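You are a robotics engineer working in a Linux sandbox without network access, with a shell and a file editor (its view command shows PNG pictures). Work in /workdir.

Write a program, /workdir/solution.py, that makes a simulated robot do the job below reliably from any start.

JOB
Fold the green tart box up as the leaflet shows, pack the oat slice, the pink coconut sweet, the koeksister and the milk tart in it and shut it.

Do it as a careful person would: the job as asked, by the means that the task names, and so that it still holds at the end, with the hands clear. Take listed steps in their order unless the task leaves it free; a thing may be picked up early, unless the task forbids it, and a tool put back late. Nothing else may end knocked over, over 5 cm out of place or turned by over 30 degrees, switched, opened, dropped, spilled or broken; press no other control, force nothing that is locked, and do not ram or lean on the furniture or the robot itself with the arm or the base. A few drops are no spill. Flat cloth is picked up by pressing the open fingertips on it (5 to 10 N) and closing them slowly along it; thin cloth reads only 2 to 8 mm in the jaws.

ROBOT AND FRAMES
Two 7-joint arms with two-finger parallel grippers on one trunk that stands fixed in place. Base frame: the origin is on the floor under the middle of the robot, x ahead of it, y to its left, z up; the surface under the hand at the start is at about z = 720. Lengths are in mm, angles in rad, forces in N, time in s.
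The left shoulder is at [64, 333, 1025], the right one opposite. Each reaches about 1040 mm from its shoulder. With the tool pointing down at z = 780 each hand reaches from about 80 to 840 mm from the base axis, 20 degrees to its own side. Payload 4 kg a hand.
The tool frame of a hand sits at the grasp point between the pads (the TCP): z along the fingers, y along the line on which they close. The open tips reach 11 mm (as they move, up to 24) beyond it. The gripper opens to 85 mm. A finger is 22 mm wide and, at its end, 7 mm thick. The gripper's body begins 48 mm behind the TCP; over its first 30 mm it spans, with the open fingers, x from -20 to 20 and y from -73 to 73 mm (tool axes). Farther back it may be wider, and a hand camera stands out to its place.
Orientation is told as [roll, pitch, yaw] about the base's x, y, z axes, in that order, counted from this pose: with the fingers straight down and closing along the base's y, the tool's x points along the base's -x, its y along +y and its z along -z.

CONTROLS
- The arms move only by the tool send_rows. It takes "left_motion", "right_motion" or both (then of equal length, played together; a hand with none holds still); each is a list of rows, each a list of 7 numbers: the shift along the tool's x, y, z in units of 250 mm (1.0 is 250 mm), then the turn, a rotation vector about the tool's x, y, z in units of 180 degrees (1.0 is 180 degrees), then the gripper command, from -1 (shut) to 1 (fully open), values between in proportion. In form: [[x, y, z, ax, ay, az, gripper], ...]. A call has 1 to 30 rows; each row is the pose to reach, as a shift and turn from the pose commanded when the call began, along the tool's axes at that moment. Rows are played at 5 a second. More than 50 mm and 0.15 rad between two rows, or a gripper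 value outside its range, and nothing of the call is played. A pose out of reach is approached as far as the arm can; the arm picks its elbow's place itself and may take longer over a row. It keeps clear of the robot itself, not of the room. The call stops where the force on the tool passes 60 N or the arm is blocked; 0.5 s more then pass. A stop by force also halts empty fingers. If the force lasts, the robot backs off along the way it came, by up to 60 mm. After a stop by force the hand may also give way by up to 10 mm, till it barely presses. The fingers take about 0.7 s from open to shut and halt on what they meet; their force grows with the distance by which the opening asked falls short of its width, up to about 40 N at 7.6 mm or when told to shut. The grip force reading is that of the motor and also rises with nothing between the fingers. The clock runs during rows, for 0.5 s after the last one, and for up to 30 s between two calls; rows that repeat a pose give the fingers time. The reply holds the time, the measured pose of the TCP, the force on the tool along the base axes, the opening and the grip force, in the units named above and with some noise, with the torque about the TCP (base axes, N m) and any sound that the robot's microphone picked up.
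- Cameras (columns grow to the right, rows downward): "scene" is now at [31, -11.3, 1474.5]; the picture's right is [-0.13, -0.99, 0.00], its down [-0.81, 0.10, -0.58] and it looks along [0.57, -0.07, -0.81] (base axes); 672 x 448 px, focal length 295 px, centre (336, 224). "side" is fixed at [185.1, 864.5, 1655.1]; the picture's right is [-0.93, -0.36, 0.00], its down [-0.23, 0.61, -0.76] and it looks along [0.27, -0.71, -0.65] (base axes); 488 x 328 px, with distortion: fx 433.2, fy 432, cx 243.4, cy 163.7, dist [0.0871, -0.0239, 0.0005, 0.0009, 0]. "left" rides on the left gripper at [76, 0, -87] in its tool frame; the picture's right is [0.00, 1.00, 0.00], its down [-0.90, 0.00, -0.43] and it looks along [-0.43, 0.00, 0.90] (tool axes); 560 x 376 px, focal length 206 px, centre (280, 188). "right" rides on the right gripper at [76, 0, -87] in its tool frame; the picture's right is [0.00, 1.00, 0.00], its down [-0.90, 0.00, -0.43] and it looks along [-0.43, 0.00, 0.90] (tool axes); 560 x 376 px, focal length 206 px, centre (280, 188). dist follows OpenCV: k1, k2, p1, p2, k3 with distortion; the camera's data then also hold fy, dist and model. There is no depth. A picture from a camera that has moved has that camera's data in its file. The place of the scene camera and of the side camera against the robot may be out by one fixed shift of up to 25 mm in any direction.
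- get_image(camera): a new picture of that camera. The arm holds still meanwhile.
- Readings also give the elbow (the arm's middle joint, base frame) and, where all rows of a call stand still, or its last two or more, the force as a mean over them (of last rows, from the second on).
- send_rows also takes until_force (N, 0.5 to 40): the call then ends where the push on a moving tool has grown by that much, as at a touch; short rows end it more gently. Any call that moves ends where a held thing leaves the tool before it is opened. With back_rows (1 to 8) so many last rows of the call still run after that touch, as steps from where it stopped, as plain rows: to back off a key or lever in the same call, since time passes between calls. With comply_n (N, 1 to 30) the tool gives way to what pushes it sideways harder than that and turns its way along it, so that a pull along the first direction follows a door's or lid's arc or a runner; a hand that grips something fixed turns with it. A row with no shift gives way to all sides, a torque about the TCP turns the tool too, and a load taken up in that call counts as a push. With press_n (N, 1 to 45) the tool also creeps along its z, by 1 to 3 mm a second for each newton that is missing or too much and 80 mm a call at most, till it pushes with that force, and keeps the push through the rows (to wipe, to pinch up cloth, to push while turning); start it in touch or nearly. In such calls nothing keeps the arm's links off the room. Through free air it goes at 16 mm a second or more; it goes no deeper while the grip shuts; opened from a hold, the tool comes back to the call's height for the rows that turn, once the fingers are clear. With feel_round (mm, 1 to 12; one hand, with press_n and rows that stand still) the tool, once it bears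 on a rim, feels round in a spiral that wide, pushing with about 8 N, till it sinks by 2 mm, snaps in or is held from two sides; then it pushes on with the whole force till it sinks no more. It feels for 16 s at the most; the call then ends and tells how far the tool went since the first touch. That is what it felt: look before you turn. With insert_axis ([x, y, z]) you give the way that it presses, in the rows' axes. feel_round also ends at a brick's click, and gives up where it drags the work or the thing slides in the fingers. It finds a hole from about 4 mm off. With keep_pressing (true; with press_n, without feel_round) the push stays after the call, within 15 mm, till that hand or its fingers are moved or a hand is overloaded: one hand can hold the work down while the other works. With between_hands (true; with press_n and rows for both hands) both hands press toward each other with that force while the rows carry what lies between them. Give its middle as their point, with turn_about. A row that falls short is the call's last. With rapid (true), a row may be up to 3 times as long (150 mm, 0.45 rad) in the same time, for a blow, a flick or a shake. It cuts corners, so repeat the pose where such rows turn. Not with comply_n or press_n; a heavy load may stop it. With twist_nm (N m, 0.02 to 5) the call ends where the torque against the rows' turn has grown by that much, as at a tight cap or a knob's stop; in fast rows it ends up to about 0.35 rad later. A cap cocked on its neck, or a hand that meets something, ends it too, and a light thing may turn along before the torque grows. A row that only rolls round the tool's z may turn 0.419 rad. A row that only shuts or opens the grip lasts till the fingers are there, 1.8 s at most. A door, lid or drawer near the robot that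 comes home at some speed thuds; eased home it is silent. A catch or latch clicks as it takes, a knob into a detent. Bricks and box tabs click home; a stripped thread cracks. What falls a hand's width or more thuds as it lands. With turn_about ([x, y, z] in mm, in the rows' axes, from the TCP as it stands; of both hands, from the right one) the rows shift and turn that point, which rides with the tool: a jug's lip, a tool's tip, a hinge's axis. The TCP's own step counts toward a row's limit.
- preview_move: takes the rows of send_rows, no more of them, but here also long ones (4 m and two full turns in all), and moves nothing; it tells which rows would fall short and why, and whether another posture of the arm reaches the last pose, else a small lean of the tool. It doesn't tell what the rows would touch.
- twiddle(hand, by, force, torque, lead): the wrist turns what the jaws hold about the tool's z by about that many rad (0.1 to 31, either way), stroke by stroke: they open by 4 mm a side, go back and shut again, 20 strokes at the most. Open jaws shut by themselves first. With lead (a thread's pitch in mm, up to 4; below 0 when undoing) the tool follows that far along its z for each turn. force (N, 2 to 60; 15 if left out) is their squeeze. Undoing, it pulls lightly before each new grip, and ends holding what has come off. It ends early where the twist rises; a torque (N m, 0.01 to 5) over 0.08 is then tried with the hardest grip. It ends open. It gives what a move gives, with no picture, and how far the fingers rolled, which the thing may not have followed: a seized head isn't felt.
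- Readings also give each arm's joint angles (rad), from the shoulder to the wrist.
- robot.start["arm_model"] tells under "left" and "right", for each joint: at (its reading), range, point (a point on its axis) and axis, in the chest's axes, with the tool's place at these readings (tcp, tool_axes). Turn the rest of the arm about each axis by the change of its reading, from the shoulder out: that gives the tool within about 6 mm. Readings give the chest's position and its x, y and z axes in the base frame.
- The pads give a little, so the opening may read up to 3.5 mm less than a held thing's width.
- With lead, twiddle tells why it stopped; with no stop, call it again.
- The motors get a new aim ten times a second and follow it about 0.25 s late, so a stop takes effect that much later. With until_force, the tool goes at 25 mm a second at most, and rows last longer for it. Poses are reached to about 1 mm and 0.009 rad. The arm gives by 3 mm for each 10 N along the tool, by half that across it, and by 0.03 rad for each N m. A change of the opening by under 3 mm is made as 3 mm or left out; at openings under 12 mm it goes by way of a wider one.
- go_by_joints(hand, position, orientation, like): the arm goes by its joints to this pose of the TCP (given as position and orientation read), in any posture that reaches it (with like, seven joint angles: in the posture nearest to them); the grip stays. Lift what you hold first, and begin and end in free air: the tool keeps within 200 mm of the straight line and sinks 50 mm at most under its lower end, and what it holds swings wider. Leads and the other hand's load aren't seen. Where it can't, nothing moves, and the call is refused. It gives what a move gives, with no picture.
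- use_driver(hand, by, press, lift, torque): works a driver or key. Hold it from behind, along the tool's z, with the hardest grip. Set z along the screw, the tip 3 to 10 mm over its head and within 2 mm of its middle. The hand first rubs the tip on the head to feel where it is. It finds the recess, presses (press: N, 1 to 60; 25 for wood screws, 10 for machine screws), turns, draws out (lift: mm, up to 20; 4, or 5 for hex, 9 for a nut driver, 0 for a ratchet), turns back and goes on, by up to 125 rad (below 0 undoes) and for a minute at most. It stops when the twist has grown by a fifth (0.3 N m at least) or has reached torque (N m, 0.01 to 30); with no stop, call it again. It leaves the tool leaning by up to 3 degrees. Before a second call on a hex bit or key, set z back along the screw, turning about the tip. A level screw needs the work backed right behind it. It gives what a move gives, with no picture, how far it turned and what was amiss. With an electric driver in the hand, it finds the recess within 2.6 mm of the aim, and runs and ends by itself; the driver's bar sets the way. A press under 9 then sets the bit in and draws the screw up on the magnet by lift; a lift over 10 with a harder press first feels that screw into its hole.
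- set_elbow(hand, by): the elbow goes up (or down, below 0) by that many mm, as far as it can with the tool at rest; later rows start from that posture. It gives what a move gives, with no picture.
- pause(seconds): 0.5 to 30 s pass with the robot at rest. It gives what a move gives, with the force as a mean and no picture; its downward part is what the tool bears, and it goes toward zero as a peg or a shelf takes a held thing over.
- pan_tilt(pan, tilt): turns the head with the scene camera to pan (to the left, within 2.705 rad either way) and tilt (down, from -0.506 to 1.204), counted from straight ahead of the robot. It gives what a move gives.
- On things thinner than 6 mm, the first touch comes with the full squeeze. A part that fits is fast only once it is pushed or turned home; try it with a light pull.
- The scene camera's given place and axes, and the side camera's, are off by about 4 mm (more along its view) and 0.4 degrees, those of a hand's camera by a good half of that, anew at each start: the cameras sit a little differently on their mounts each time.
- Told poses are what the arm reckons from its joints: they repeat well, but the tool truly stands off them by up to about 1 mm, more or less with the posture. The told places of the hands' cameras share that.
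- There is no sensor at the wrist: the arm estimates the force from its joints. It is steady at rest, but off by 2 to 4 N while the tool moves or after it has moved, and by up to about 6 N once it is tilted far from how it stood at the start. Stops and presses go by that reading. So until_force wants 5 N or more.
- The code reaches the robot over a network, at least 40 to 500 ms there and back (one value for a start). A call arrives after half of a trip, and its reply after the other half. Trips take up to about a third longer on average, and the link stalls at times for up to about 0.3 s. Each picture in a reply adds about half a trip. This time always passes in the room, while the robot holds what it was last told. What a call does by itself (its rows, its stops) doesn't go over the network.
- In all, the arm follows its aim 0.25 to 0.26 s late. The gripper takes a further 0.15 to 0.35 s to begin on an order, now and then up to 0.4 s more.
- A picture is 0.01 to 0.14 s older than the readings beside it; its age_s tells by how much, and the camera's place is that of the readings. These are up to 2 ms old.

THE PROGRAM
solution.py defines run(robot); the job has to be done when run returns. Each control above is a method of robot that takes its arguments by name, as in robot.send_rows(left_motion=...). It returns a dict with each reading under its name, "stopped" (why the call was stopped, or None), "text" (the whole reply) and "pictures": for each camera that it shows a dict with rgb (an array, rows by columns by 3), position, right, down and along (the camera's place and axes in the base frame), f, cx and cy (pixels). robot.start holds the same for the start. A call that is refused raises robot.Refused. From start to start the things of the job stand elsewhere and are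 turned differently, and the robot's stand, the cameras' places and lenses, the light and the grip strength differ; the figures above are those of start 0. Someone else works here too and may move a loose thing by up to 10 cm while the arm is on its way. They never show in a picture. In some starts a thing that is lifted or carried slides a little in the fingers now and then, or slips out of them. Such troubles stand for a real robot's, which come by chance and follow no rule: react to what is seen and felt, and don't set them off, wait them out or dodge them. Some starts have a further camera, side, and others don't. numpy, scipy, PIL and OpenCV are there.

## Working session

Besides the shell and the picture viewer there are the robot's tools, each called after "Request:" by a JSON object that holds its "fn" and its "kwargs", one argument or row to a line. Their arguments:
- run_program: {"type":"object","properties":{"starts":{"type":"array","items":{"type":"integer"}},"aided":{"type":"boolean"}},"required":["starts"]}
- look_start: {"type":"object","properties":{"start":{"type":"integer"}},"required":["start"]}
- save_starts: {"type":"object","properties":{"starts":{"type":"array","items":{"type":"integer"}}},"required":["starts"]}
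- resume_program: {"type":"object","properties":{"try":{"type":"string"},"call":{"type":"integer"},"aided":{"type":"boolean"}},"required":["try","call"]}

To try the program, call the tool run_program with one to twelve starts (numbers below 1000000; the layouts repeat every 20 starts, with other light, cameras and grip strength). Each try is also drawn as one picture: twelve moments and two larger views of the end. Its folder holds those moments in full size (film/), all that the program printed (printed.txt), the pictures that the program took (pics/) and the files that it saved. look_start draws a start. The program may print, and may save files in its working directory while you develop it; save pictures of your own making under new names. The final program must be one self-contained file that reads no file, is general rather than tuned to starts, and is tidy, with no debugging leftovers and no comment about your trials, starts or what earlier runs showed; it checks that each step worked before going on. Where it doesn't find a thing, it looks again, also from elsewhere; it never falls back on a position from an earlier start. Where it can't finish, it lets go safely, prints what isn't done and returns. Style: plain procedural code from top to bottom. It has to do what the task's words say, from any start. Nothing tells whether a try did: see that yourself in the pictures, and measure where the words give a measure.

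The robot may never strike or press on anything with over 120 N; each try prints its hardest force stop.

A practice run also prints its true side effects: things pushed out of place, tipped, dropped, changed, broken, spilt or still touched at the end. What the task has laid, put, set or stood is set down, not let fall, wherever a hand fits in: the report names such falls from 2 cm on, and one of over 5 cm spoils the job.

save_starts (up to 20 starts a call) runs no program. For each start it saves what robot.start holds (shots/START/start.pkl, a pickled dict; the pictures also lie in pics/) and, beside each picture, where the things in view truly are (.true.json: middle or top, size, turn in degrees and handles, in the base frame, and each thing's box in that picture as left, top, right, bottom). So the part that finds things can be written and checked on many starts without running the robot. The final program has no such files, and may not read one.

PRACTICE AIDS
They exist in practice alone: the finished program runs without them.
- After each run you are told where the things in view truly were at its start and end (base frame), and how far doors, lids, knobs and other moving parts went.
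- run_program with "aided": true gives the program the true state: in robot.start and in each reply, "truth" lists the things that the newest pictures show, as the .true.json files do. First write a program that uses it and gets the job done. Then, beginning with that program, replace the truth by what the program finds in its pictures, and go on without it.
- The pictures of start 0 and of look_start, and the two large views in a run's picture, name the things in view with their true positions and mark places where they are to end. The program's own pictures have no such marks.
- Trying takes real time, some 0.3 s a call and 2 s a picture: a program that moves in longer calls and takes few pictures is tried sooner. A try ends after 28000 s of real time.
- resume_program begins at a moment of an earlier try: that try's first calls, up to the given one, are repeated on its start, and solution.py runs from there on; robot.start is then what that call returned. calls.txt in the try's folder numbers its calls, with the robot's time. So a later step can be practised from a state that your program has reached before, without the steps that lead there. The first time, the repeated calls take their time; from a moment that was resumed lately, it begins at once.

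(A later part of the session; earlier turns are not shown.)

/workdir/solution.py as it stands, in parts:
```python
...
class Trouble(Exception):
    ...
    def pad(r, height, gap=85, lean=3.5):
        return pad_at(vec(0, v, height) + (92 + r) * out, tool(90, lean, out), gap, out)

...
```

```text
truly, at the end (base frame, mm): green tart box middle [600.0, -34.0, 721.0], turned 0.0 degrees; oat slice middle [629.0, 16.0, 732.0], turned -90.0 degrees; green tart box inside top [600.0, -33.0, 723.0], turned 0.0 degrees; pink coconut sweet middle [568.0, 21.0, 733.0], turned -91.0 degrees; koeksister middle [564.0, -62.0, 733.0], turned -91.0 degrees; milk tart middle [623.0, -73.0, 733.0], turned -95.0 degrees; green tart box wall top middle [599.0, -128.0, 773.0], turned to 86.9 degrees (shut 90.0, open 0.0); green tart box front wall middle [599.0, -131.0, 747.0], turned to 89.4 degrees (shut 90.0, open 0.0); green tart box lid flap middle [599.0, -120.0, 752.0], turned to 87.3 degrees (shut 90.0, open 0.0); green tart box inner wall middle [599.0, -124.0, 748.0], turned to 92.2 degrees (shut 90.0, open 0.0); green tart box right front ear middle [662.0, -128.0, 747.0], turned to 89.6 degrees (shut 90.0, open 0.0); green tart box left front ear middle [537.0, -128.0, 747.0], turned to 89.6 degrees (shut 90.0, open 0.0); cake board middle [587.0, -352.0, 725.0], turned -94.0 degrees; green tart box lid middle [600.0, -27.0, 773.0], turned to 92.3 degrees (shut 90.0, open 0.0); green tart box right lid wing middle [686.0, -31.0, 753.0], turned to 90.9 degrees (shut 90.0, open 0.0); green tart box left lid wing middle [513.0, -30.0, 753.0], turned to 90.8 degrees (shut 90.0, open 0.0)
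truly, parts that move: green tart box left side turns from 90 (shut) to 0 (open) degrees: 0 at the start, 0 to 139.1 on the way, 90 at the end; green tart box left back ear turns from 90 (shut) to 0 (open) degrees: 0 at the start, -9.4 to 150.6 on the way, 89.5 at the end; green tart box left front ear turns from 90 (shut) to 0 (open) degrees: -0 at the start, -9.4 to 149.3 on the way, 89.6 at the end; green tart box left lid wing turns from 90 (shut) to 0 (open) degrees: 0 at the start, 0 to 153.3 on the way, 90.8 at the end; green tart box back wall turns from 90 (shut) to 0 (open) degrees: -0 at the start, -0.2 to 90.5 on the way, 87.5 at the end; green tart box front wall turns from 90 (shut) to 0 (open) degrees: -0 at the start, -0 to 90.7 on the way, 89.4 at the end; green tart box lid turns from 90 (shut) to 0 (open) degrees: 0 at the start, 0 to 92.3 on the way, 92.3 at the end; green tart box wall top turns from 90 (shut) to 0 (open) degrees: -0 at the start, -0.4 to 91.9 on the way, 86.9 at the end
The box is folded, packed and shut.

start 306: the program ran to its end; ended at 1024 s after 411 calls; force stops 0; side effects: none; picture: runs/099_start306/film.png
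truly, at the start (base frame, mm): green tart box middle [600.0, -29.0, 721.0], turned 0.0 degrees; oat slice middle [556.0, -327.0, 739.0], turned -96.0 degrees; green tart box inside top [600.0, -27.0, 723.0], turned 0.0 degrees; pink coconut sweet middle [490.0, -325.0, 740.0], turned -84.0 degrees; koeksister middle [620.0, -328.0, 740.0], turned -87.0 degrees; milk tart middle [690.0, -330.0, 740.0], turned -91.0 degrees; green tart box left back ear middle [483.0, 93.0, 721.0], turned to 0.0 degrees (shut 90.0, open 0.0); green tart box left side middle [483.0, -29.0, 721.0], turned to 0.0 degrees (shut 90.0, open 0.0); green tart box back wall middle [600.0, 94.0, 721.0], turned to -0.0 degrees (shut 90.0, open 0.0); green tart box left lid wing middle [493.0, 214.0, 721.0], turned to 0.0 degrees (shut 90.0, open 0.0); green tart box left front ear middle [483.0, -151.0, 721.0], turned to -0.0 degrees (shut 90.0, open 0.0); green tart box lid middle [600.0, 211.0, 721.0], turned to 0.0 degrees (shut 90.0, open 0.0); green tart box front wall middle [600.0, -151.0, 721.0], turned to -0.0 degrees (shut 90.0, open 0.0); cake board middle [592.0, -328.0, 725.0], turned -91.0 degrees; green tart box right back ear middle [717.0, 93.0, 721.0], turned to 0.0 degrees (shut 90.0, open 0.0); green tart box wall top middle [600.0, -180.0, 721.0], turned to -0.0 degrees (shut 90.0, open 0.0)
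truly, at the end (base frame, mm): green tart box middle [598.0, -28.0, 721.0], turned 1.0 degrees; oat slice middle [623.0, 22.0, 732.0], turned -89.0 degrees; green tart box inside top [598.0, -27.0, 723.0], turned 1.0 degrees; pink coconut sweet middle [562.0, 25.0, 733.0], turned -89.0 degrees; koeksister middle [560.0, -59.0, 733.0], turned -89.0 degrees; milk tart middle [620.0, -66.0, 733.0], turned -91.0 degrees; green tart box wall top middle [599.0, -122.0, 773.0], turned to 89.6 degrees (shut 90.0, open 0.0); green tart box front wall middle [599.0, -125.0, 747.0], turned to 89.4 degrees (shut 90.0, open 0.0); green tart box lid flap middle [598.0, -114.0, 753.0], turned to 87.5 degrees (shut 90.0, open 0.0); green tart box inner wall middle [599.0, -118.0, 747.0], turned to 89.6 degrees (shut 90.0, open 0.0); green tart box left front ear middle [537.0, -122.0, 747.0], turned to 89.6 degrees (shut 90.0, open 0.0); green tart box right front ear middle [660.0, -121.0, 747.0], turned to 89.6 degrees (shut 90.0, open 0.0); cake board middle [592.0, -328.0, 725.0], turned -91.0 degrees; green tart box lid middle [598.0, -21.0, 773.0], turned to 92.1 degrees (shut 90.0, open 0.0); green tart box left lid wing middle [511.0, -26.0, 753.0], turned to 92.4 degrees (shut 90.0, open 0.0); green tart box right lid wing middle [684.0, -24.0, 753.0], turned to 92.2 degrees (shut 90.0, open 0.0)
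truly, parts that move: green tart box left back ear turns from 90 (shut) to 0 (open) degrees: 0 at the start, -9.1 to 149.9 on the way, 89.5 at the end; green tart box left side turns from 90 (shut) to 0 (open) degrees: 0 at the start, 0 to 139 on the way, 90.7 at the end; green tart box back wall turns from 90 (shut) to 0 (open) degrees: -0 at the start, -0 to 90.5 on the way, 87.5 at the end; green tart box left lid wing turns from 90 (shut) to 0 (open) degrees: 0 at the start, 0 to 155.5 on the way, 92.4 at the end; green tart box left front ear turns from 90 (shut) to 0 (open) degrees: -0 at the start, -9.2 to 150.9 on the way, 89.6 at the end; green tart box lid turns from 90 (shut) to 0 (open) degrees: 0 at the start, 0 to 92.1 on the way, 92.1 at the end; green tart box front wall turns from 90 (shut) to 0 (open) degrees: -0 at the start, -0 to 90.7 on the way, 89.4 at the end; green tart box right back ear turns from 90 (shut) to 0 (open) degrees: 0 at the start, -2.8 to 150.6 on the way, 89.5 at the end
The box is folded, packed and shut.

start 307: the program ran to its end; ended at 934 s after 409 calls; force stops 0; side effects: none; picture: runs/099_start307/film.png
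truly, at the start (base frame, mm): green tart box middle [600.0, -29.0, 721.0], turned 0.0 degrees; oat slice middle [568.0, -354.0, 739.0], turned -92.0 degrees; green tart box inside top [600.0, -27.0, 723.0], turned 0.0 degrees; pink coconut sweet middle [502.0, -357.0, 740.0], turned -80.0 degrees; koeksister middle [632.0, -351.0, 740.0], turned -83.0 degrees; milk tart middle [702.0, -347.0, 740.0], turned -87.0 degrees; green tart box left side middle [483.0, -29.0, 721.0], turned to 0.0 degrees (shut 90.0, open 0.0); green tart box left back ear middle [483.0, 93.0, 721.0], turned to 0.0 degrees (shut 90.0, open 0.0); green tart box left front ear middle [483.0, -151.0, 721.0], turned to -0.0 degrees (shut 90.0, open 0.0); green tart box back wall middle [600.0, 93.0, 721.0], turned to -0.0 degrees (shut 90.0, open 0.0); green tart box left lid wing middle [493.0, 214.0, 721.0], turned to 0.0 degrees (shut 90.0, open 0.0); cake board middle [604.0, -352.0, 725.0], turned -87.0 degrees; green tart box front wall middle [600.0, -151.0, 721.0], turned to -0.0 degrees (shut 90.0, open 0.0); green tart box wall top middle [600.0, -180.0, 721.0], turned to -0.0 degrees (shut 90.0, open 0.0); green tart box inner wall middle [600.0, -208.0, 721.0], turned to 0.0 degrees (shut 90.0, open 0.0); right curtain middle [257.0, -535.0, 1430.0], slid to 480.9 (shut 0.0, open 566.0)
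truly, at the end (base frame, mm): green tart box middle [601.0, -33.0, 721.0], turned 0.0 degrees; oat slice middle [629.0, 16.0, 732.0], turned -90.0 degrees; green tart box inside top [601.0, -31.0, 723.0], turned 0.0 degrees; pink coconut sweet middle [568.0, 21.0, 733.0], turned -90.0 degrees; koeksister middle [565.0, -63.0, 733.0], turned -90.0 degrees; milk tart middle [624.0, -70.0, 733.0], turned -87.0 degrees; green tart box wall top middle [601.0, -126.0, 773.0], turned to 89.3 degrees (shut 90.0, open 0.0); green tart box front wall middle [601.0, -130.0, 747.0], turned to 89.4 degrees (shut 90.0, open 0.0); green tart box lid flap middle [601.0, -118.0, 753.0], turned to 87.5 degrees (shut 90.0, open 0.0); green tart box inner wall middle [601.0, -122.0, 747.0], turned to 89.9 degrees (shut 90.0, open 0.0); green tart box left front ear middle [540.0, -127.0, 747.0], turned to 89.6 degrees (shut 90.0, open 0.0); green tart box right front ear middle [664.0, -126.0, 747.0], turned to 89.6 degrees (shut 90.0, open 0.0); cake board middle [604.0, -352.0, 725.0], turned -87.0 degrees; green tart box lid middle [601.0, -26.0, 773.0], turned to 92.1 degrees (shut 90.0, open 0.0); green tart box left lid wing middle [515.0, -30.0, 753.0], turned to 92.1 degrees (shut 90.0, open 0.0); green tart box right lid wing middle [687.0, -29.0, 753.0], turned to 91.9 degrees (shut 90.0, open 0.0)
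truly, parts that move: green tart box left side turns from 90 (shut) to 0 (open) degrees: 0 at the start, 0 to 139.8 on the way, 90.7 at the end; green tart box left back ear turns from 90 (shut) to 0 (open) degrees: 0 at the start, -10.9 to 150.3 on the way, 89.5 at the end; green tart box left front ear turns from 90 (shut) to 0 (open) degrees: -0 at the start, -10.9 to 150.7 on the way, 89.6 at the end; green tart box back wall turns from 90 (shut) to 0 (open) degrees: -0 at the start, -0.2 to 90.5 on the way, 87.5 at the end; green tart box left lid wing turns from 90 (shut) to 0 (open) degrees: 0 at the start, 0 to 155.2 on the way, 92.1 at the end; green tart box front wall turns from 90 (shut) to 0 (open) degrees: -0 at the start, -0 to 90.7 on the way, 89.4 at the end; green tart box wall top turns from 90 (shut) to 0 (open) degrees: -0 at the start, -0.3 to 94.9 on the way, 89.3 at the end; green tart box inner wall turns from 90 (shut) to 0 (open) degrees: 0 at the start, 0 to 130.8 on the way, 89.9 at the end
The box is folded, packed and shut.

start 308: the program ran to its end; ended at 1052 s after 409 calls; force stops 0; side effects: none; picture: runs/099_start308/film.png
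truly, at the start (base frame, mm): green tart box middle [600.0, -29.0, 721.0], turned 0.0 degrees; oat slice middle [560.0, -361.0, 739.0], turned -96.0 degrees; green tart box inside top [600.0, -27.0, 723.0], turned 0.0 degrees; pink coconut sweet middle [494.0, -360.0, 740.0], turned -84.0 degrees; koeksister middle [624.0, -362.0, 740.0], turned -87.0 degrees; milk tart middle [694.0, -364.0, 740.0], turned -91.0 degrees; green tart box left back ear middle [483.0, 93.0, 721.0], turned to 0.0 degrees (shut 90.0, open 0.0); green tart box back wall middle [600.0, 93.0, 721.0], turned to -0.0 degrees (shut 90.0, open 0.0); green tart box left side middle [483.0, -29.0, 721.0], turned to 0.0 degrees (shut 90.0, open 0.0); green tart box left lid wing middle [493.0, 214.0, 721.0], turned to 0.0 degrees (shut 90.0, open 0.0); green tart box lid middle [600.0, 210.0, 721.0], turned to 0.0 degrees (shut 90.0, open 0.0); cake board middle [596.0, -362.0, 725.0], turned -91.0 degrees; green tart box right back ear middle [717.0, 93.0, 721.0], turned to 0.0 degrees (shut 90.0, open 0.0); green tart box right side middle [717.0, -29.0, 721.0], turned to 0.0 degrees (shut 90.0, open 0.0); green tart box right lid wing middle [707.0, 214.0, 721.0], turned to 0.0 degrees (shut 90.0, open 0.0); green tart box left front ear middle [483.0, -151.0, 721.0], turned to -0.0 degrees (shut 90.0, open 0.0)
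truly, at the end (base frame, mm): green tart box middle [599.0, -31.0, 721.0], turned 1.0 degrees; oat slice middle [627.0, 18.0, 732.0], turned -89.0 degrees; green tart box inside top [599.0, -29.0, 723.0], turned 1.0 degrees; pink coconut sweet middle [565.0, 24.0, 733.0], turned -89.0 degrees; koeksister middle [562.0, -61.0, 733.0], turned -89.0 degrees; milk tart middle [622.0, -69.0, 733.0], turned -91.0 degrees; green tart box wall top middle [600.0, -124.0, 773.0], turned to 88.7 degrees (shut 90.0, open 0.0); green tart box front wall middle [600.0, -127.0, 747.0], turned to 89.4 degrees (shut 90.0, open 0.0); green tart box lid flap middle [600.0, -116.0, 752.0], turned to 87.4 degrees (shut 90.0, open 0.0); green tart box inner wall middle [600.0, -120.0, 748.0], turned to 90.5 degrees (shut 90.0, open 0.0); green tart box left front ear middle [538.0, -125.0, 747.0], turned to 89.6 degrees (shut 90.0, open 0.0); green tart box right front ear middle [662.0, -123.0, 747.0], turned to 89.6 degrees (shut 90.0, open 0.0); cake board middle [596.0, -362.0, 725.0], turned -91.0 degrees; green tart box lid middle [599.0, -23.0, 773.0], turned to 92.2 degrees (shut 90.0, open 0.0); green tart box left lid wing middle [513.0, -28.0, 753.0], turned to 92.5 degrees (shut 90.0, open 0.0); green tart box right lid wing middle [685.0, -26.0, 753.0], turned to 92.4 degrees (shut 90.0, open 0.0)
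truly, parts that move: green tart box left back ear turns from 90 (shut) to 0 (open) degrees: 0 at the start, -10.7 to 150.3 on the way, 89.5 at the end; green tart box back wall turns from 90 (shut) to 0 (open) degrees: -0 at the start, -0.2 to 90.5 on the way, 87.5 at the end; green tart box left side turns from 90 (shut) to 0 (open) degrees: 0 at the start, 0 to 139.7 on the way, 90.2 at the end; green tart box left lid wing turns from 90 (shut) to 0 (open) degrees: 0 at the start, 0 to 155.6 on the way, 92.5 at the end; green tart box lid turns from 90 (shut) to 0 (open) degrees: 0 at the start, 0 to 92.2 on the way, 92.2 at the end; green tart box right back ear turns from 90 (shut) to 0 (open) degrees: 0 at the start, -2.4 to 150.2 on the way, 89.4 at the end; green tart box right side turns from 90 (shut) to 0 (open) degrees: 0 at the start, 0 to 135.6 on the way, 89.5 at the end; green tart box right lid wing turns from 90 (shut) to 0 (open) degrees: 0 at the start, -0.1 to 155.3 on the way, 92.4 at the end
The box is folded, packed and shut.

start 309: the program ran to its end; ended at 948 s after 409 calls; force stops 0; side effects: none; picture: runs/099_start309/film.png
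truly, at the start (base frame, mm): green tart box middle [600.0, -29.0, 721.0], turned 0.0 degrees; oat slice middle [562.0, -363.0, 739.0], turned -91.0 degrees; green tart box inside top [600.0, -27.0, 723.0], turned 0.0 degrees; pink coconut sweet middle [496.0, -368.0, 740.0], turned -79.0 degrees; koeksister middle [626.0, -358.0, 740.0], turned -82.0 degrees; milk tart middle [696.0, -353.0, 740.0], turned -86.0 degrees; green tart box left back ear middle [483.0, 93.0, 721.0], turned to 0.0 degrees (shut 90.0, open 0.0); green tart box left side middle [483.0, -29.0, 721.0], turned to 0.0 degrees (shut 90.0, open 0.0); green tart box back wall middle [600.0, 93.0, 721.0], turned to -0.0 degrees (shut 90.0, open 0.0); green tart box left lid wing middle [493.0, 214.0, 721.0], turned to 0.0 degrees (shut 90.0, open 0.0); green tart box left front ear middle [483.0, -151.0, 721.0], turned to -0.0 degrees (shut 90.0, open 0.0); green tart box lid middle [600.0, 210.0, 721.0], turned to 0.0 degrees (shut 90.0, open 0.0); green tart box front wall middle [600.0, -151.0, 721.0], turned to -0.0 degrees (shut 90.0, open 0.0); cake board middle [598.0, -360.0, 725.0], turned -86.0 degrees; green tart box wall top middle [600.0, -180.0, 721.0], turned to -0.0 degrees (shut 90.0, open 0.0); green tart box right back ear middle [717.0, 93.0, 721.0], turned to 0.0 degrees (shut 90.0, open 0.0)
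truly, at the end (base frame, mm): green tart box middle [600.0, -32.0, 721.0], turned 1.0 degrees; oat slice middle [627.0, 19.0, 732.0], turned -90.0 degrees; green tart box inside top [600.0, -30.0, 723.0], turned 1.0 degrees; pink coconut sweet middle [566.0, 23.0, 733.0], turned -89.0 degrees; koeksister middle [563.0, -60.0, 733.0], turned -90.0 degrees; milk tart middle [622.0, -69.0, 733.0], turned -86.0 degrees; green tart box wall top middle [601.0, -125.0, 773.0], turned to 88.3 degrees (shut 90.0, open 0.0); green tart box front wall middle [601.0, -128.0, 747.0], turned to 89.4 degrees (shut 90.0, open 0.0); green tart box lid flap middle [601.0, -117.0, 752.0], turned to 87.3 degrees (shut 90.0, open 0.0); green tart box inner wall middle [601.0, -121.0, 748.0], turned to 90.9 degrees (shut 90.0, open 0.0); green tart box right front ear middle [663.0, -124.0, 747.0], turned to 89.6 degrees (shut 90.0, open 0.0); green tart box left front ear middle [539.0, -126.0, 746.0], turned to 89.6 degrees (shut 90.0, open 0.0); cake board middle [598.0, -360.0, 725.0], turned -86.0 degrees; green tart box lid middle [600.0, -24.0, 773.0], turned to 92.3 degrees (shut 90.0, open 0.0); green tart box right lid wing middle [687.0, -27.0, 753.0], turned to 90.1 degrees (shut 90.0, open 0.0); green tart box left lid wing middle [513.0, -29.0, 753.0], turned to 90.4 degrees (shut 90.0, open 0.0)
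truly, parts that move: green tart box left back ear turns from 90 (shut) to 0 (open) degrees: 0 at the start, -10.4 to 150.6 on the way, 89.5 at the end; green tart box left side turns from 90 (shut) to 0 (open) degrees: 0 at the start, 0 to 139.6 on the way, 91.1 at the end; green tart box back wall turns from 90 (shut) to 0 (open) degrees: -0 at the start, -0.2 to 90.5 on the way, 87.5 at the end; green tart box left lid wing turns from 90 (shut) to 0 (open) degrees: 0 at the start, 0 to 152.4 on the way, 90.4 at the end; green tart box left front ear turns from 90 (shut) to 0 (open) degrees: -0 at the start, -10.4 to 149.9 on the way, 89.6 at the end; green tart box lid turns from 90 (shut) to 0 (open) degrees: 0 at the start, 0 to 92.3 on the way, 92.3 at the end; green tart box front wall turns from 90 (shut) to 0 (open) degrees: -0 at the start, -0 to 90.6 on the way, 89.4 at the end; green tart box wall top turns from 90 (shut) to 0 (open) degrees: -0 at the start, -0.1 to 93.9 on the way, 88.3 at the end
The box is folded, packed and shut.
```

```bash
cd /workdir; md5sum solution.py; python3 - <<'PY'
import cv2,glob,numpy as np
ims=[]
for n in range(300,310):
    f=sorted(glob.glob(f'runs/099_start{n}/film/*.png'))[-1]
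    im=cv2.imread(f); 
    if n==300: print(f,im.shape)
    im=cv2.resize(im,(400,int(400*im.shape[0]/im.shape[1])),interpolation=cv2.INTER_AREA); cv2.putText(im,str(n),(4,16),0,0.6,(0,255,255),2); ims.append(im)
H=max(i.shape[0] for i in ims)
ims=[np.pad(i,((0,H-i.shape[0]),(0,0),(0,0))) for i in ims]+[np.zeros((H,400,3),np.uint8)]*2
cv2.imwrite('v/ends099.png',np.vstack([np.hstack(ims[k:k+4]) for k in (0,4,8)]))
PY
```

```text
ef8842b2b8d976fb2e771567d36803be  solution.py
runs/099_start300/film/11_952s.png (400, 640, 3)
```

View /workdir/v/ends099.png

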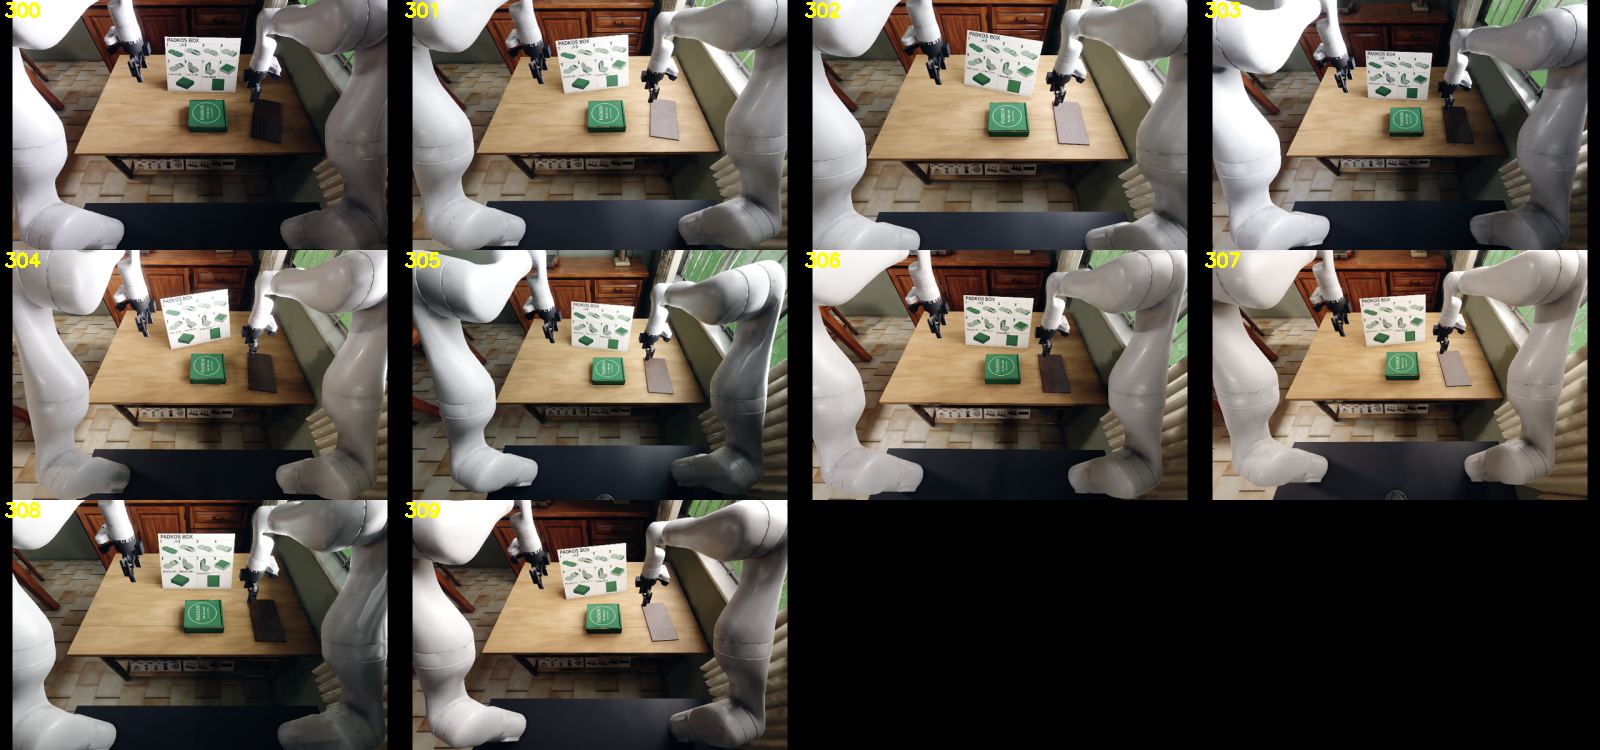

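View /workdir/runs/099_start304/film.png

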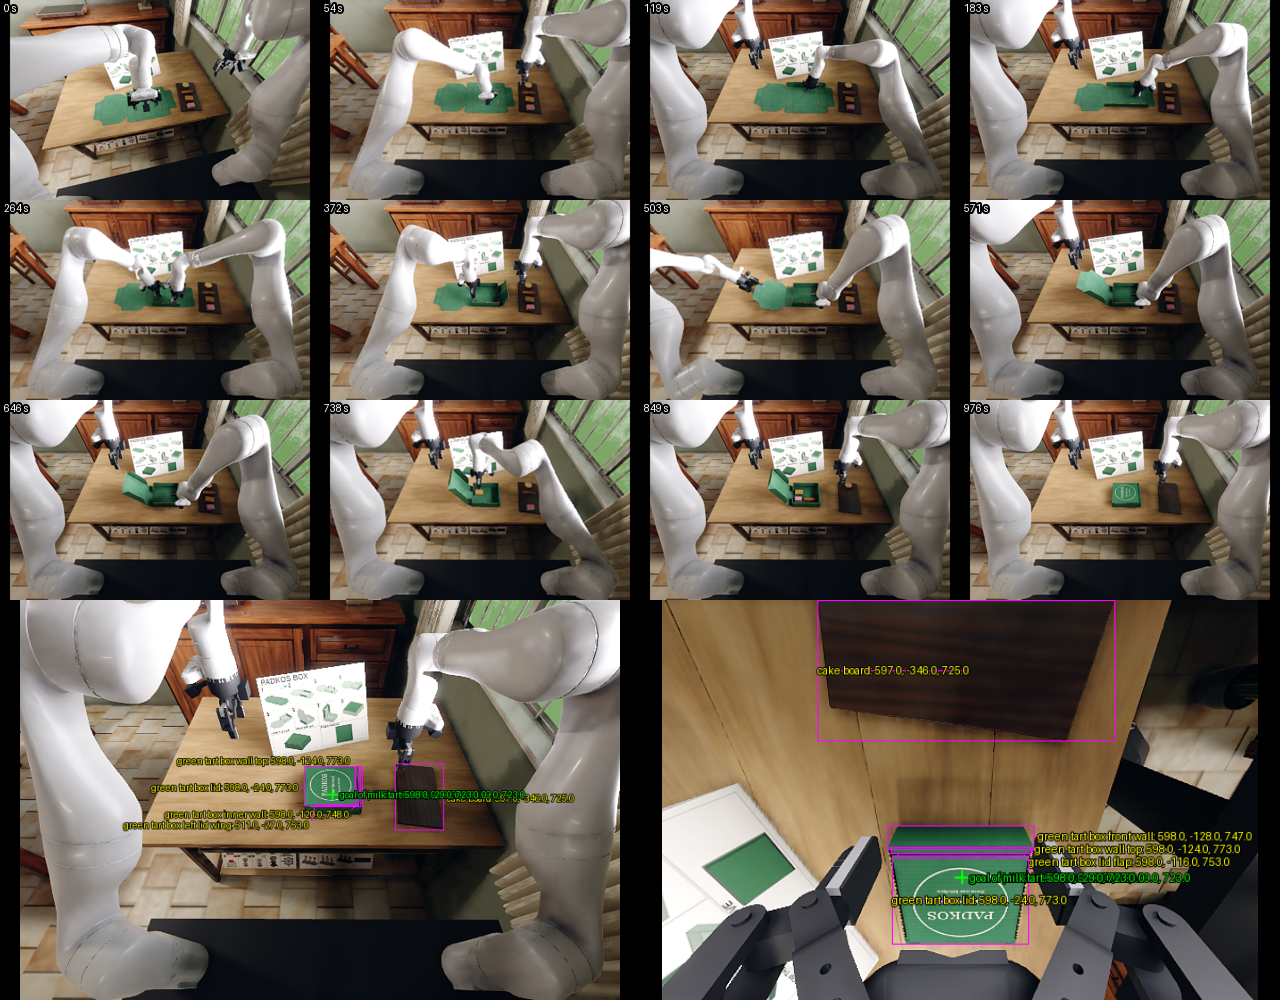

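```bash
cd /workdir && md5sum solution.py final.py && wc -l solution.py && ls
```

```text
ef8842b2b8d976fb2e771567d36803be  solution.py
ef8842b2b8d976fb2e771567d36803be  final.py
1168 solution.py
__pycache__
body.py
body_a.py
body_drop.py
body_grip.py
body_koek.py
body_lid.py
body_probe.py
body_seat.py
body_style.py
body_tart.py
body_wedge.py
body_wing.py
ed.py
final.py
final.sh
fold.py
fold_027.py
joint.py
lib.py
mk.sh
mont.py
more.py
off.py
old
pics
pl.sh
pm.py
pp.py
recon.py
rect.py
runs
shots
solution.py
src
src_061
src_063
src_068
src_087
src_099
start0
summ.py
t1.py
t2.py
t3.py
t4.py
t5.py
t6.py
t7.py
t8.py
t9.py
twice.py
v
vt.py
RUN 075-078: koek grip 25.6 (one call, L24 stop) breaks it; split plain rows did not. Never tighten much.
RUN 079 (8 starts, style A steps): koek lifts 8/8 at 27.3; L stop = dent (narrower after); 1/8 broken after 5 grips. tart lifts at 53.6 8/8, not at 54.5
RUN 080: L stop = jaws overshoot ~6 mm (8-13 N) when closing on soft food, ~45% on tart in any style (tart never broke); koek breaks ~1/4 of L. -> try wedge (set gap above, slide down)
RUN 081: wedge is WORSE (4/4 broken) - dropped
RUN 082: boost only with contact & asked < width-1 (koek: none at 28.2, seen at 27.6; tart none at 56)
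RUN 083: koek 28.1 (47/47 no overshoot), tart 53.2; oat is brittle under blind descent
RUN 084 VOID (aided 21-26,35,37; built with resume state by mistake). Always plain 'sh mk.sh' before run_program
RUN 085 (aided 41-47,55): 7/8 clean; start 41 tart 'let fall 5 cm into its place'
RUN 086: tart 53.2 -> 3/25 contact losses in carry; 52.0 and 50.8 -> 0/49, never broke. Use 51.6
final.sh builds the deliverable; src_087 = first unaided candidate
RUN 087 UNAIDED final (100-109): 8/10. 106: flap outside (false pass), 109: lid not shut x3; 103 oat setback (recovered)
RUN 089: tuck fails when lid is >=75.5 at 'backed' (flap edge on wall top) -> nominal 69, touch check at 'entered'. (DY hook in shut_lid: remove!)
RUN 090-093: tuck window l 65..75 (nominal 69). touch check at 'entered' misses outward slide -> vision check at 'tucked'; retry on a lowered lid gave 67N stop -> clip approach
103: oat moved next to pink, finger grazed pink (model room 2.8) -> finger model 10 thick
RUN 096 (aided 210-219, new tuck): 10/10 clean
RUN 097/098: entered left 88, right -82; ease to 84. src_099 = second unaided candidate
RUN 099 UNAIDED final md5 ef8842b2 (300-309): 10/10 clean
```

Request:
{"fn": "run_program", "kwargs": {
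  "starts": [310,311,312,313,314,315,316,317,318,319]
}}

```text
start 310: the program ran to its end; ended at 1021 s after 410 calls; force stops 0; side effects: none; picture: runs/100_start310/film.png
truly, at the start (base frame, mm): green tart box middle [600.0, -29.0, 721.0], turned 0.0 degrees; oat slice middle [562.0, -340.0, 739.0], turned -101.0 degrees; green tart box inside top [600.0, -27.0, 723.0], turned 0.0 degrees; pink coconut sweet middle [496.0, -334.0, 740.0], turned -89.0 degrees; koeksister middle [626.0, -347.0, 740.0], turned -92.0 degrees; milk tart middle [695.0, -354.0, 740.0], turned -96.0 degrees; green tart box left side middle [483.0, -29.0, 721.0], turned to 0.0 degrees (shut 90.0, open 0.0); green tart box left back ear middle [483.0, 93.0, 721.0], turned to 0.0 degrees (shut 90.0, open 0.0); green tart box left front ear middle [483.0, -151.0, 721.0], turned to -0.0 degrees (shut 90.0, open 0.0); cake board middle [598.0, -344.0, 725.0], turned -96.0 degrees; green tart box back wall middle [600.0, 93.0, 721.0], turned to -0.0 degrees (shut 90.0, open 0.0); green tart box front wall middle [600.0, -151.0, 721.0], turned to -0.0 degrees (shut 90.0, open 0.0); green tart box left lid wing middle [493.0, 214.0, 721.0], turned to 0.0 degrees (shut 90.0, open 0.0); green tart box wall top middle [600.0, -180.0, 721.0], turned to -0.0 degrees (shut 90.0, open 0.0); green tart box inner wall middle [600.0, -208.0, 721.0], turned to 0.0 degrees (shut 90.0, open 0.0); green tart box lid middle [600.0, 210.0, 721.0], turned to 0.0 degrees (shut 90.0, open 0.0)
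truly, at the end (base frame, mm): green tart box middle [600.0, -33.0, 721.0], turned 0.0 degrees; oat slice middle [629.0, 16.0, 732.0], turned -90.0 degrees; green tart box inside top [600.0, -31.0, 723.0], turned 0.0 degrees; pink coconut sweet middle [568.0, 22.0, 733.0], turned -90.0 degrees; koeksister middle [563.0, -61.0, 733.0], turned -90.0 degrees; milk tart middle [622.0, -72.0, 733.0], turned -98.0 degrees; green tart box wall top middle [600.0, -126.0, 773.0], turned to 78.5 degrees (shut 90.0, open 0.0); green tart box front wall middle [600.0, -130.0, 747.0], turned to 89.6 degrees (shut 90.0, open 0.0); green tart box lid flap middle [600.0, -119.0, 752.0], turned to 90.3 degrees (shut 90.0, open 0.0); green tart box inner wall middle [600.0, -123.0, 749.0], turned to 100.5 degrees (shut 90.0, open 0.0); green tart box left front ear middle [538.0, -126.0, 747.0], turned to 89.6 degrees (shut 90.0, open 0.0); green tart box right front ear middle [663.0, -126.0, 747.0], turned to 89.6 degrees (shut 90.0, open 0.0); cake board middle [598.0, -344.0, 725.0], turned -96.0 degrees; green tart box lid middle [600.0, -28.0, 773.0], turned to 89.9 degrees (shut 90.0, open 0.0); green tart box left lid wing middle [514.0, -31.0, 753.0], turned to 92.1 degrees (shut 90.0, open 0.0); green tart box right lid wing middle [687.0, -32.0, 753.0], turned to 91.6 degrees (shut 90.0, open 0.0)
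truly, parts that move: green tart box left side turns from 90 (shut) to 0 (open) degrees: 0 at the start, 0 to 138.8 on the way, 89.8 at the end; green tart box left back ear turns from 90 (shut) to 0 (open) degrees: 0 at the start, -8.7 to 150.6 on the way, 89.6 at the end; green tart box left front ear turns from 90 (shut) to 0 (open) degrees: -0 at the start, -8.7 to 150 on the way, 89.6 at the end; green tart box back wall turns from 90 (shut) to 0 (open) degrees: -0 at the start, -0.1 to 90.5 on the way, 89.9 at the end; green tart box front wall turns from 90 (shut) to 0 (open) degrees: -0 at the start, -0 to 90.6 on the way, 89.6 at the end; green tart box left lid wing turns from 90 (shut) to 0 (open) degrees: 0 at the start, 0 to 155.1 on the way, 92.1 at the end; green tart box wall top turns from 90 (shut) to 0 (open) degrees: -0 at the start, -0.6 to 83.5 on the way, 78.5 at the end; green tart box inner wall turns from 90 (shut) to 0 (open) degrees: 0 at the start, 0 to 128.5 on the way, 100.5 at the end
The box is folded, packed and shut.

start 311: the program ran to its end; ended at 949 s after 409 calls; force stops 0; side effects: none; picture: runs/100_start311/film.png
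truly, at the start (base frame, mm): green tart box middle [600.0, -29.0, 721.0], turned 0.0 degrees; oat slice middle [556.0, -364.0, 739.0], turned -94.0 degrees; green tart box inside top [600.0, -27.0, 723.0], turned 0.0 degrees; pink coconut sweet middle [490.0, -365.0, 740.0], turned -82.0 degrees; koeksister middle [620.0, -362.0, 740.0], turned -85.0 degrees; milk tart middle [690.0, -361.0, 740.0], turned -89.0 degrees; green tart box left back ear middle [483.0, 93.0, 721.0], turned to 0.0 degrees (shut 90.0, open 0.0); green tart box left side middle [483.0, -29.0, 721.0], turned to 0.0 degrees (shut 90.0, open 0.0); green tart box back wall middle [600.0, 94.0, 721.0], turned to -0.0 degrees (shut 90.0, open 0.0); green tart box left lid wing middle [493.0, 214.0, 721.0], turned to 0.0 degrees (shut 90.0, open 0.0); cake board middle [592.0, -363.0, 725.0], turned -89.0 degrees; green tart box lid middle [600.0, 211.0, 721.0], turned to 0.0 degrees (shut 90.0, open 0.0); green tart box left front ear middle [483.0, -151.0, 721.0], turned to -0.0 degrees (shut 90.0, open 0.0); green tart box front wall middle [600.0, -151.0, 721.0], turned to -0.0 degrees (shut 90.0, open 0.0); green tart box right back ear middle [717.0, 93.0, 721.0], turned to 0.0 degrees (shut 90.0, open 0.0); green tart box inner wall middle [600.0, -208.0, 721.0], turned to 0.0 degrees (shut 90.0, open 0.0)
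truly, at the end (base frame, mm): green tart box middle [601.0, -31.0, 721.0], turned 1.0 degrees; oat slice middle [626.0, 18.0, 732.0], turned -88.0 degrees; green tart box inside top [601.0, -29.0, 723.0], turned 1.0 degrees; pink coconut sweet middle [564.0, 22.0, 733.0], turned -88.0 degrees; koeksister middle [563.0, -62.0, 733.0], turned -88.0 degrees; milk tart middle [622.0, -70.0, 733.0], turned -89.0 degrees; green tart box wall top middle [603.0, -124.0, 773.0], turned to 88.8 degrees (shut 90.0, open 0.0); green tart box front wall middle [603.0, -128.0, 747.0], turned to 89.4 degrees (shut 90.0, open 0.0); green tart box lid flap middle [602.0, -116.0, 752.0], turned to 87.4 degrees (shut 90.0, open 0.0); green tart box inner wall middle [602.0, -121.0, 748.0], turned to 90.4 degrees (shut 90.0, open 0.0); green tart box left front ear middle [541.0, -125.0, 747.0], turned to 89.6 degrees (shut 90.0, open 0.0); green tart box right front ear middle [665.0, -123.0, 747.0], turned to 89.6 degrees (shut 90.0, open 0.0); cake board middle [592.0, -363.0, 725.0], turned -89.0 degrees; green tart box lid middle [601.0, -24.0, 773.0], turned to 92.2 degrees (shut 90.0, open 0.0); green tart box left lid wing middle [514.0, -29.0, 753.0], turned to 91.0 degrees (shut 90.0, open 0.0); green tart box right lid wing middle [687.0, -26.0, 753.0], turned to 91.8 degrees (shut 90.0, open 0.0)
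truly, parts that move: green tart box left back ear turns from 90 (shut) to 0 (open) degrees: 0 at the start, -10.6 to 150.5 on the way, 89.5 at the end; green tart box left side turns from 90 (shut) to 0 (open) degrees: 0 at the start, 0 to 139.7 on the way, 90.7 at the end; green tart box back wall turns from 90 (shut) to 0 (open) degrees: -0 at the start, -0.2 to 90.5 on the way, 87.5 at the end; green tart box left lid wing turns from 90 (shut) to 0 (open) degrees: 0 at the start, 0 to 153.4 on the way, 91 at the end; green tart box lid turns from 90 (shut) to 0 (open) degrees: 0 at the start, 0 to 92.2 on the way, 92.2 at the end; green tart box left front ear turns from 90 (shut) to 0 (open) degrees: -0 at the start, -10.6 to 150.2 on the way, 89.6 at the end; green tart box front wall turns from 90 (shut) to 0 (open) degrees: -0 at the start, -0 to 90.6 on the way, 89.4 at the end; green tart box right back ear turns from 90 (shut) to 0 (open) degrees: 0 at the start, -4.7 to 150.4 on the way, 89.4 at the end
The box is folded, packed and shut.

start 312: the program ran to its end; ended at 961 s after 410 calls; force stops 0; side effects: none; picture: runs/100_start312/film.png
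truly, at the start (base frame, mm): green tart box middle [600.0, -29.0, 721.0], turned 0.0 degrees; oat slice middle [566.0, -357.0, 739.0], turned -94.0 degrees; green tart box inside top [600.0, -27.0, 723.0], turned 0.0 degrees; pink coconut sweet middle [500.0, -359.0, 740.0], turned -82.0 degrees; koeksister middle [630.0, -356.0, 740.0], turned -85.0 degrees; milk tart middle [700.0, -354.0, 740.0], turned -89.0 degrees; cake board middle [602.0, -356.0, 725.0], turned -89.0 degrees; green tart box left back ear middle [483.0, 93.0, 721.0], turned to 0.0 degrees (shut 90.0, open 0.0); green tart box left side middle [483.0, -29.0, 721.0], turned to 0.0 degrees (shut 90.0, open 0.0); green tart box left lid wing middle [493.0, 214.0, 721.0], turned to 0.0 degrees (shut 90.0, open 0.0); green tart box left front ear middle [483.0, -151.0, 721.0], turned to -0.0 degrees (shut 90.0, open 0.0); green tart box inner wall middle [600.0, -208.0, 721.0], turned to 0.0 degrees (shut 90.0, open 0.0); green tart box back wall middle [600.0, 94.0, 721.0], turned to -0.0 degrees (shut 90.0, open 0.0); green tart box wall top middle [600.0, -180.0, 721.0], turned to -0.0 degrees (shut 90.0, open 0.0); green tart box lid middle [600.0, 211.0, 721.0], turned to 0.0 degrees (shut 90.0, open 0.0); green tart box front wall middle [600.0, -151.0, 721.0], turned to -0.0 degrees (shut 90.0, open 0.0)
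truly, at the end (base frame, mm): green tart box middle [599.0, -37.0, 721.0], turned 0.0 degrees; oat slice middle [627.0, 12.0, 732.0], turned -89.0 degrees; green tart box inside top [599.0, -35.0, 723.0], turned 0.0 degrees; pink coconut sweet middle [566.0, 18.0, 733.0], turned -89.0 degrees; koeksister middle [563.0, -66.0, 733.0], turned -90.0 degrees; milk tart middle [623.0, -75.0, 733.0], turned -89.0 degrees; green tart box wall top middle [600.0, -130.0, 773.0], turned to 79.5 degrees (shut 90.0, open 0.0); green tart box front wall middle [600.0, -133.0, 747.0], turned to 89.5 degrees (shut 90.0, open 0.0); green tart box lid flap middle [600.0, -123.0, 752.0], turned to 90.4 degrees (shut 90.0, open 0.0); green tart box inner wall middle [600.0, -126.0, 749.0], turned to 99.6 degrees (shut 90.0, open 0.0); green tart box right front ear middle [662.0, -130.0, 747.0], turned to 89.6 degrees (shut 90.0, open 0.0); green tart box left front ear middle [537.0, -130.0, 747.0], turned to 89.6 degrees (shut 90.0, open 0.0); cake board middle [602.0, -356.0, 725.0], turned -89.0 degrees; green tart box lid middle [599.0, -32.0, 773.0], turned to 89.8 degrees (shut 90.0, open 0.0); green tart box right lid wing middle [686.0, -35.0, 753.0], turned to 92.2 degrees (shut 90.0, open 0.0); green tart box left lid wing middle [513.0, -36.0, 753.0], turned to 91.8 degrees (shut 90.0, open 0.0)
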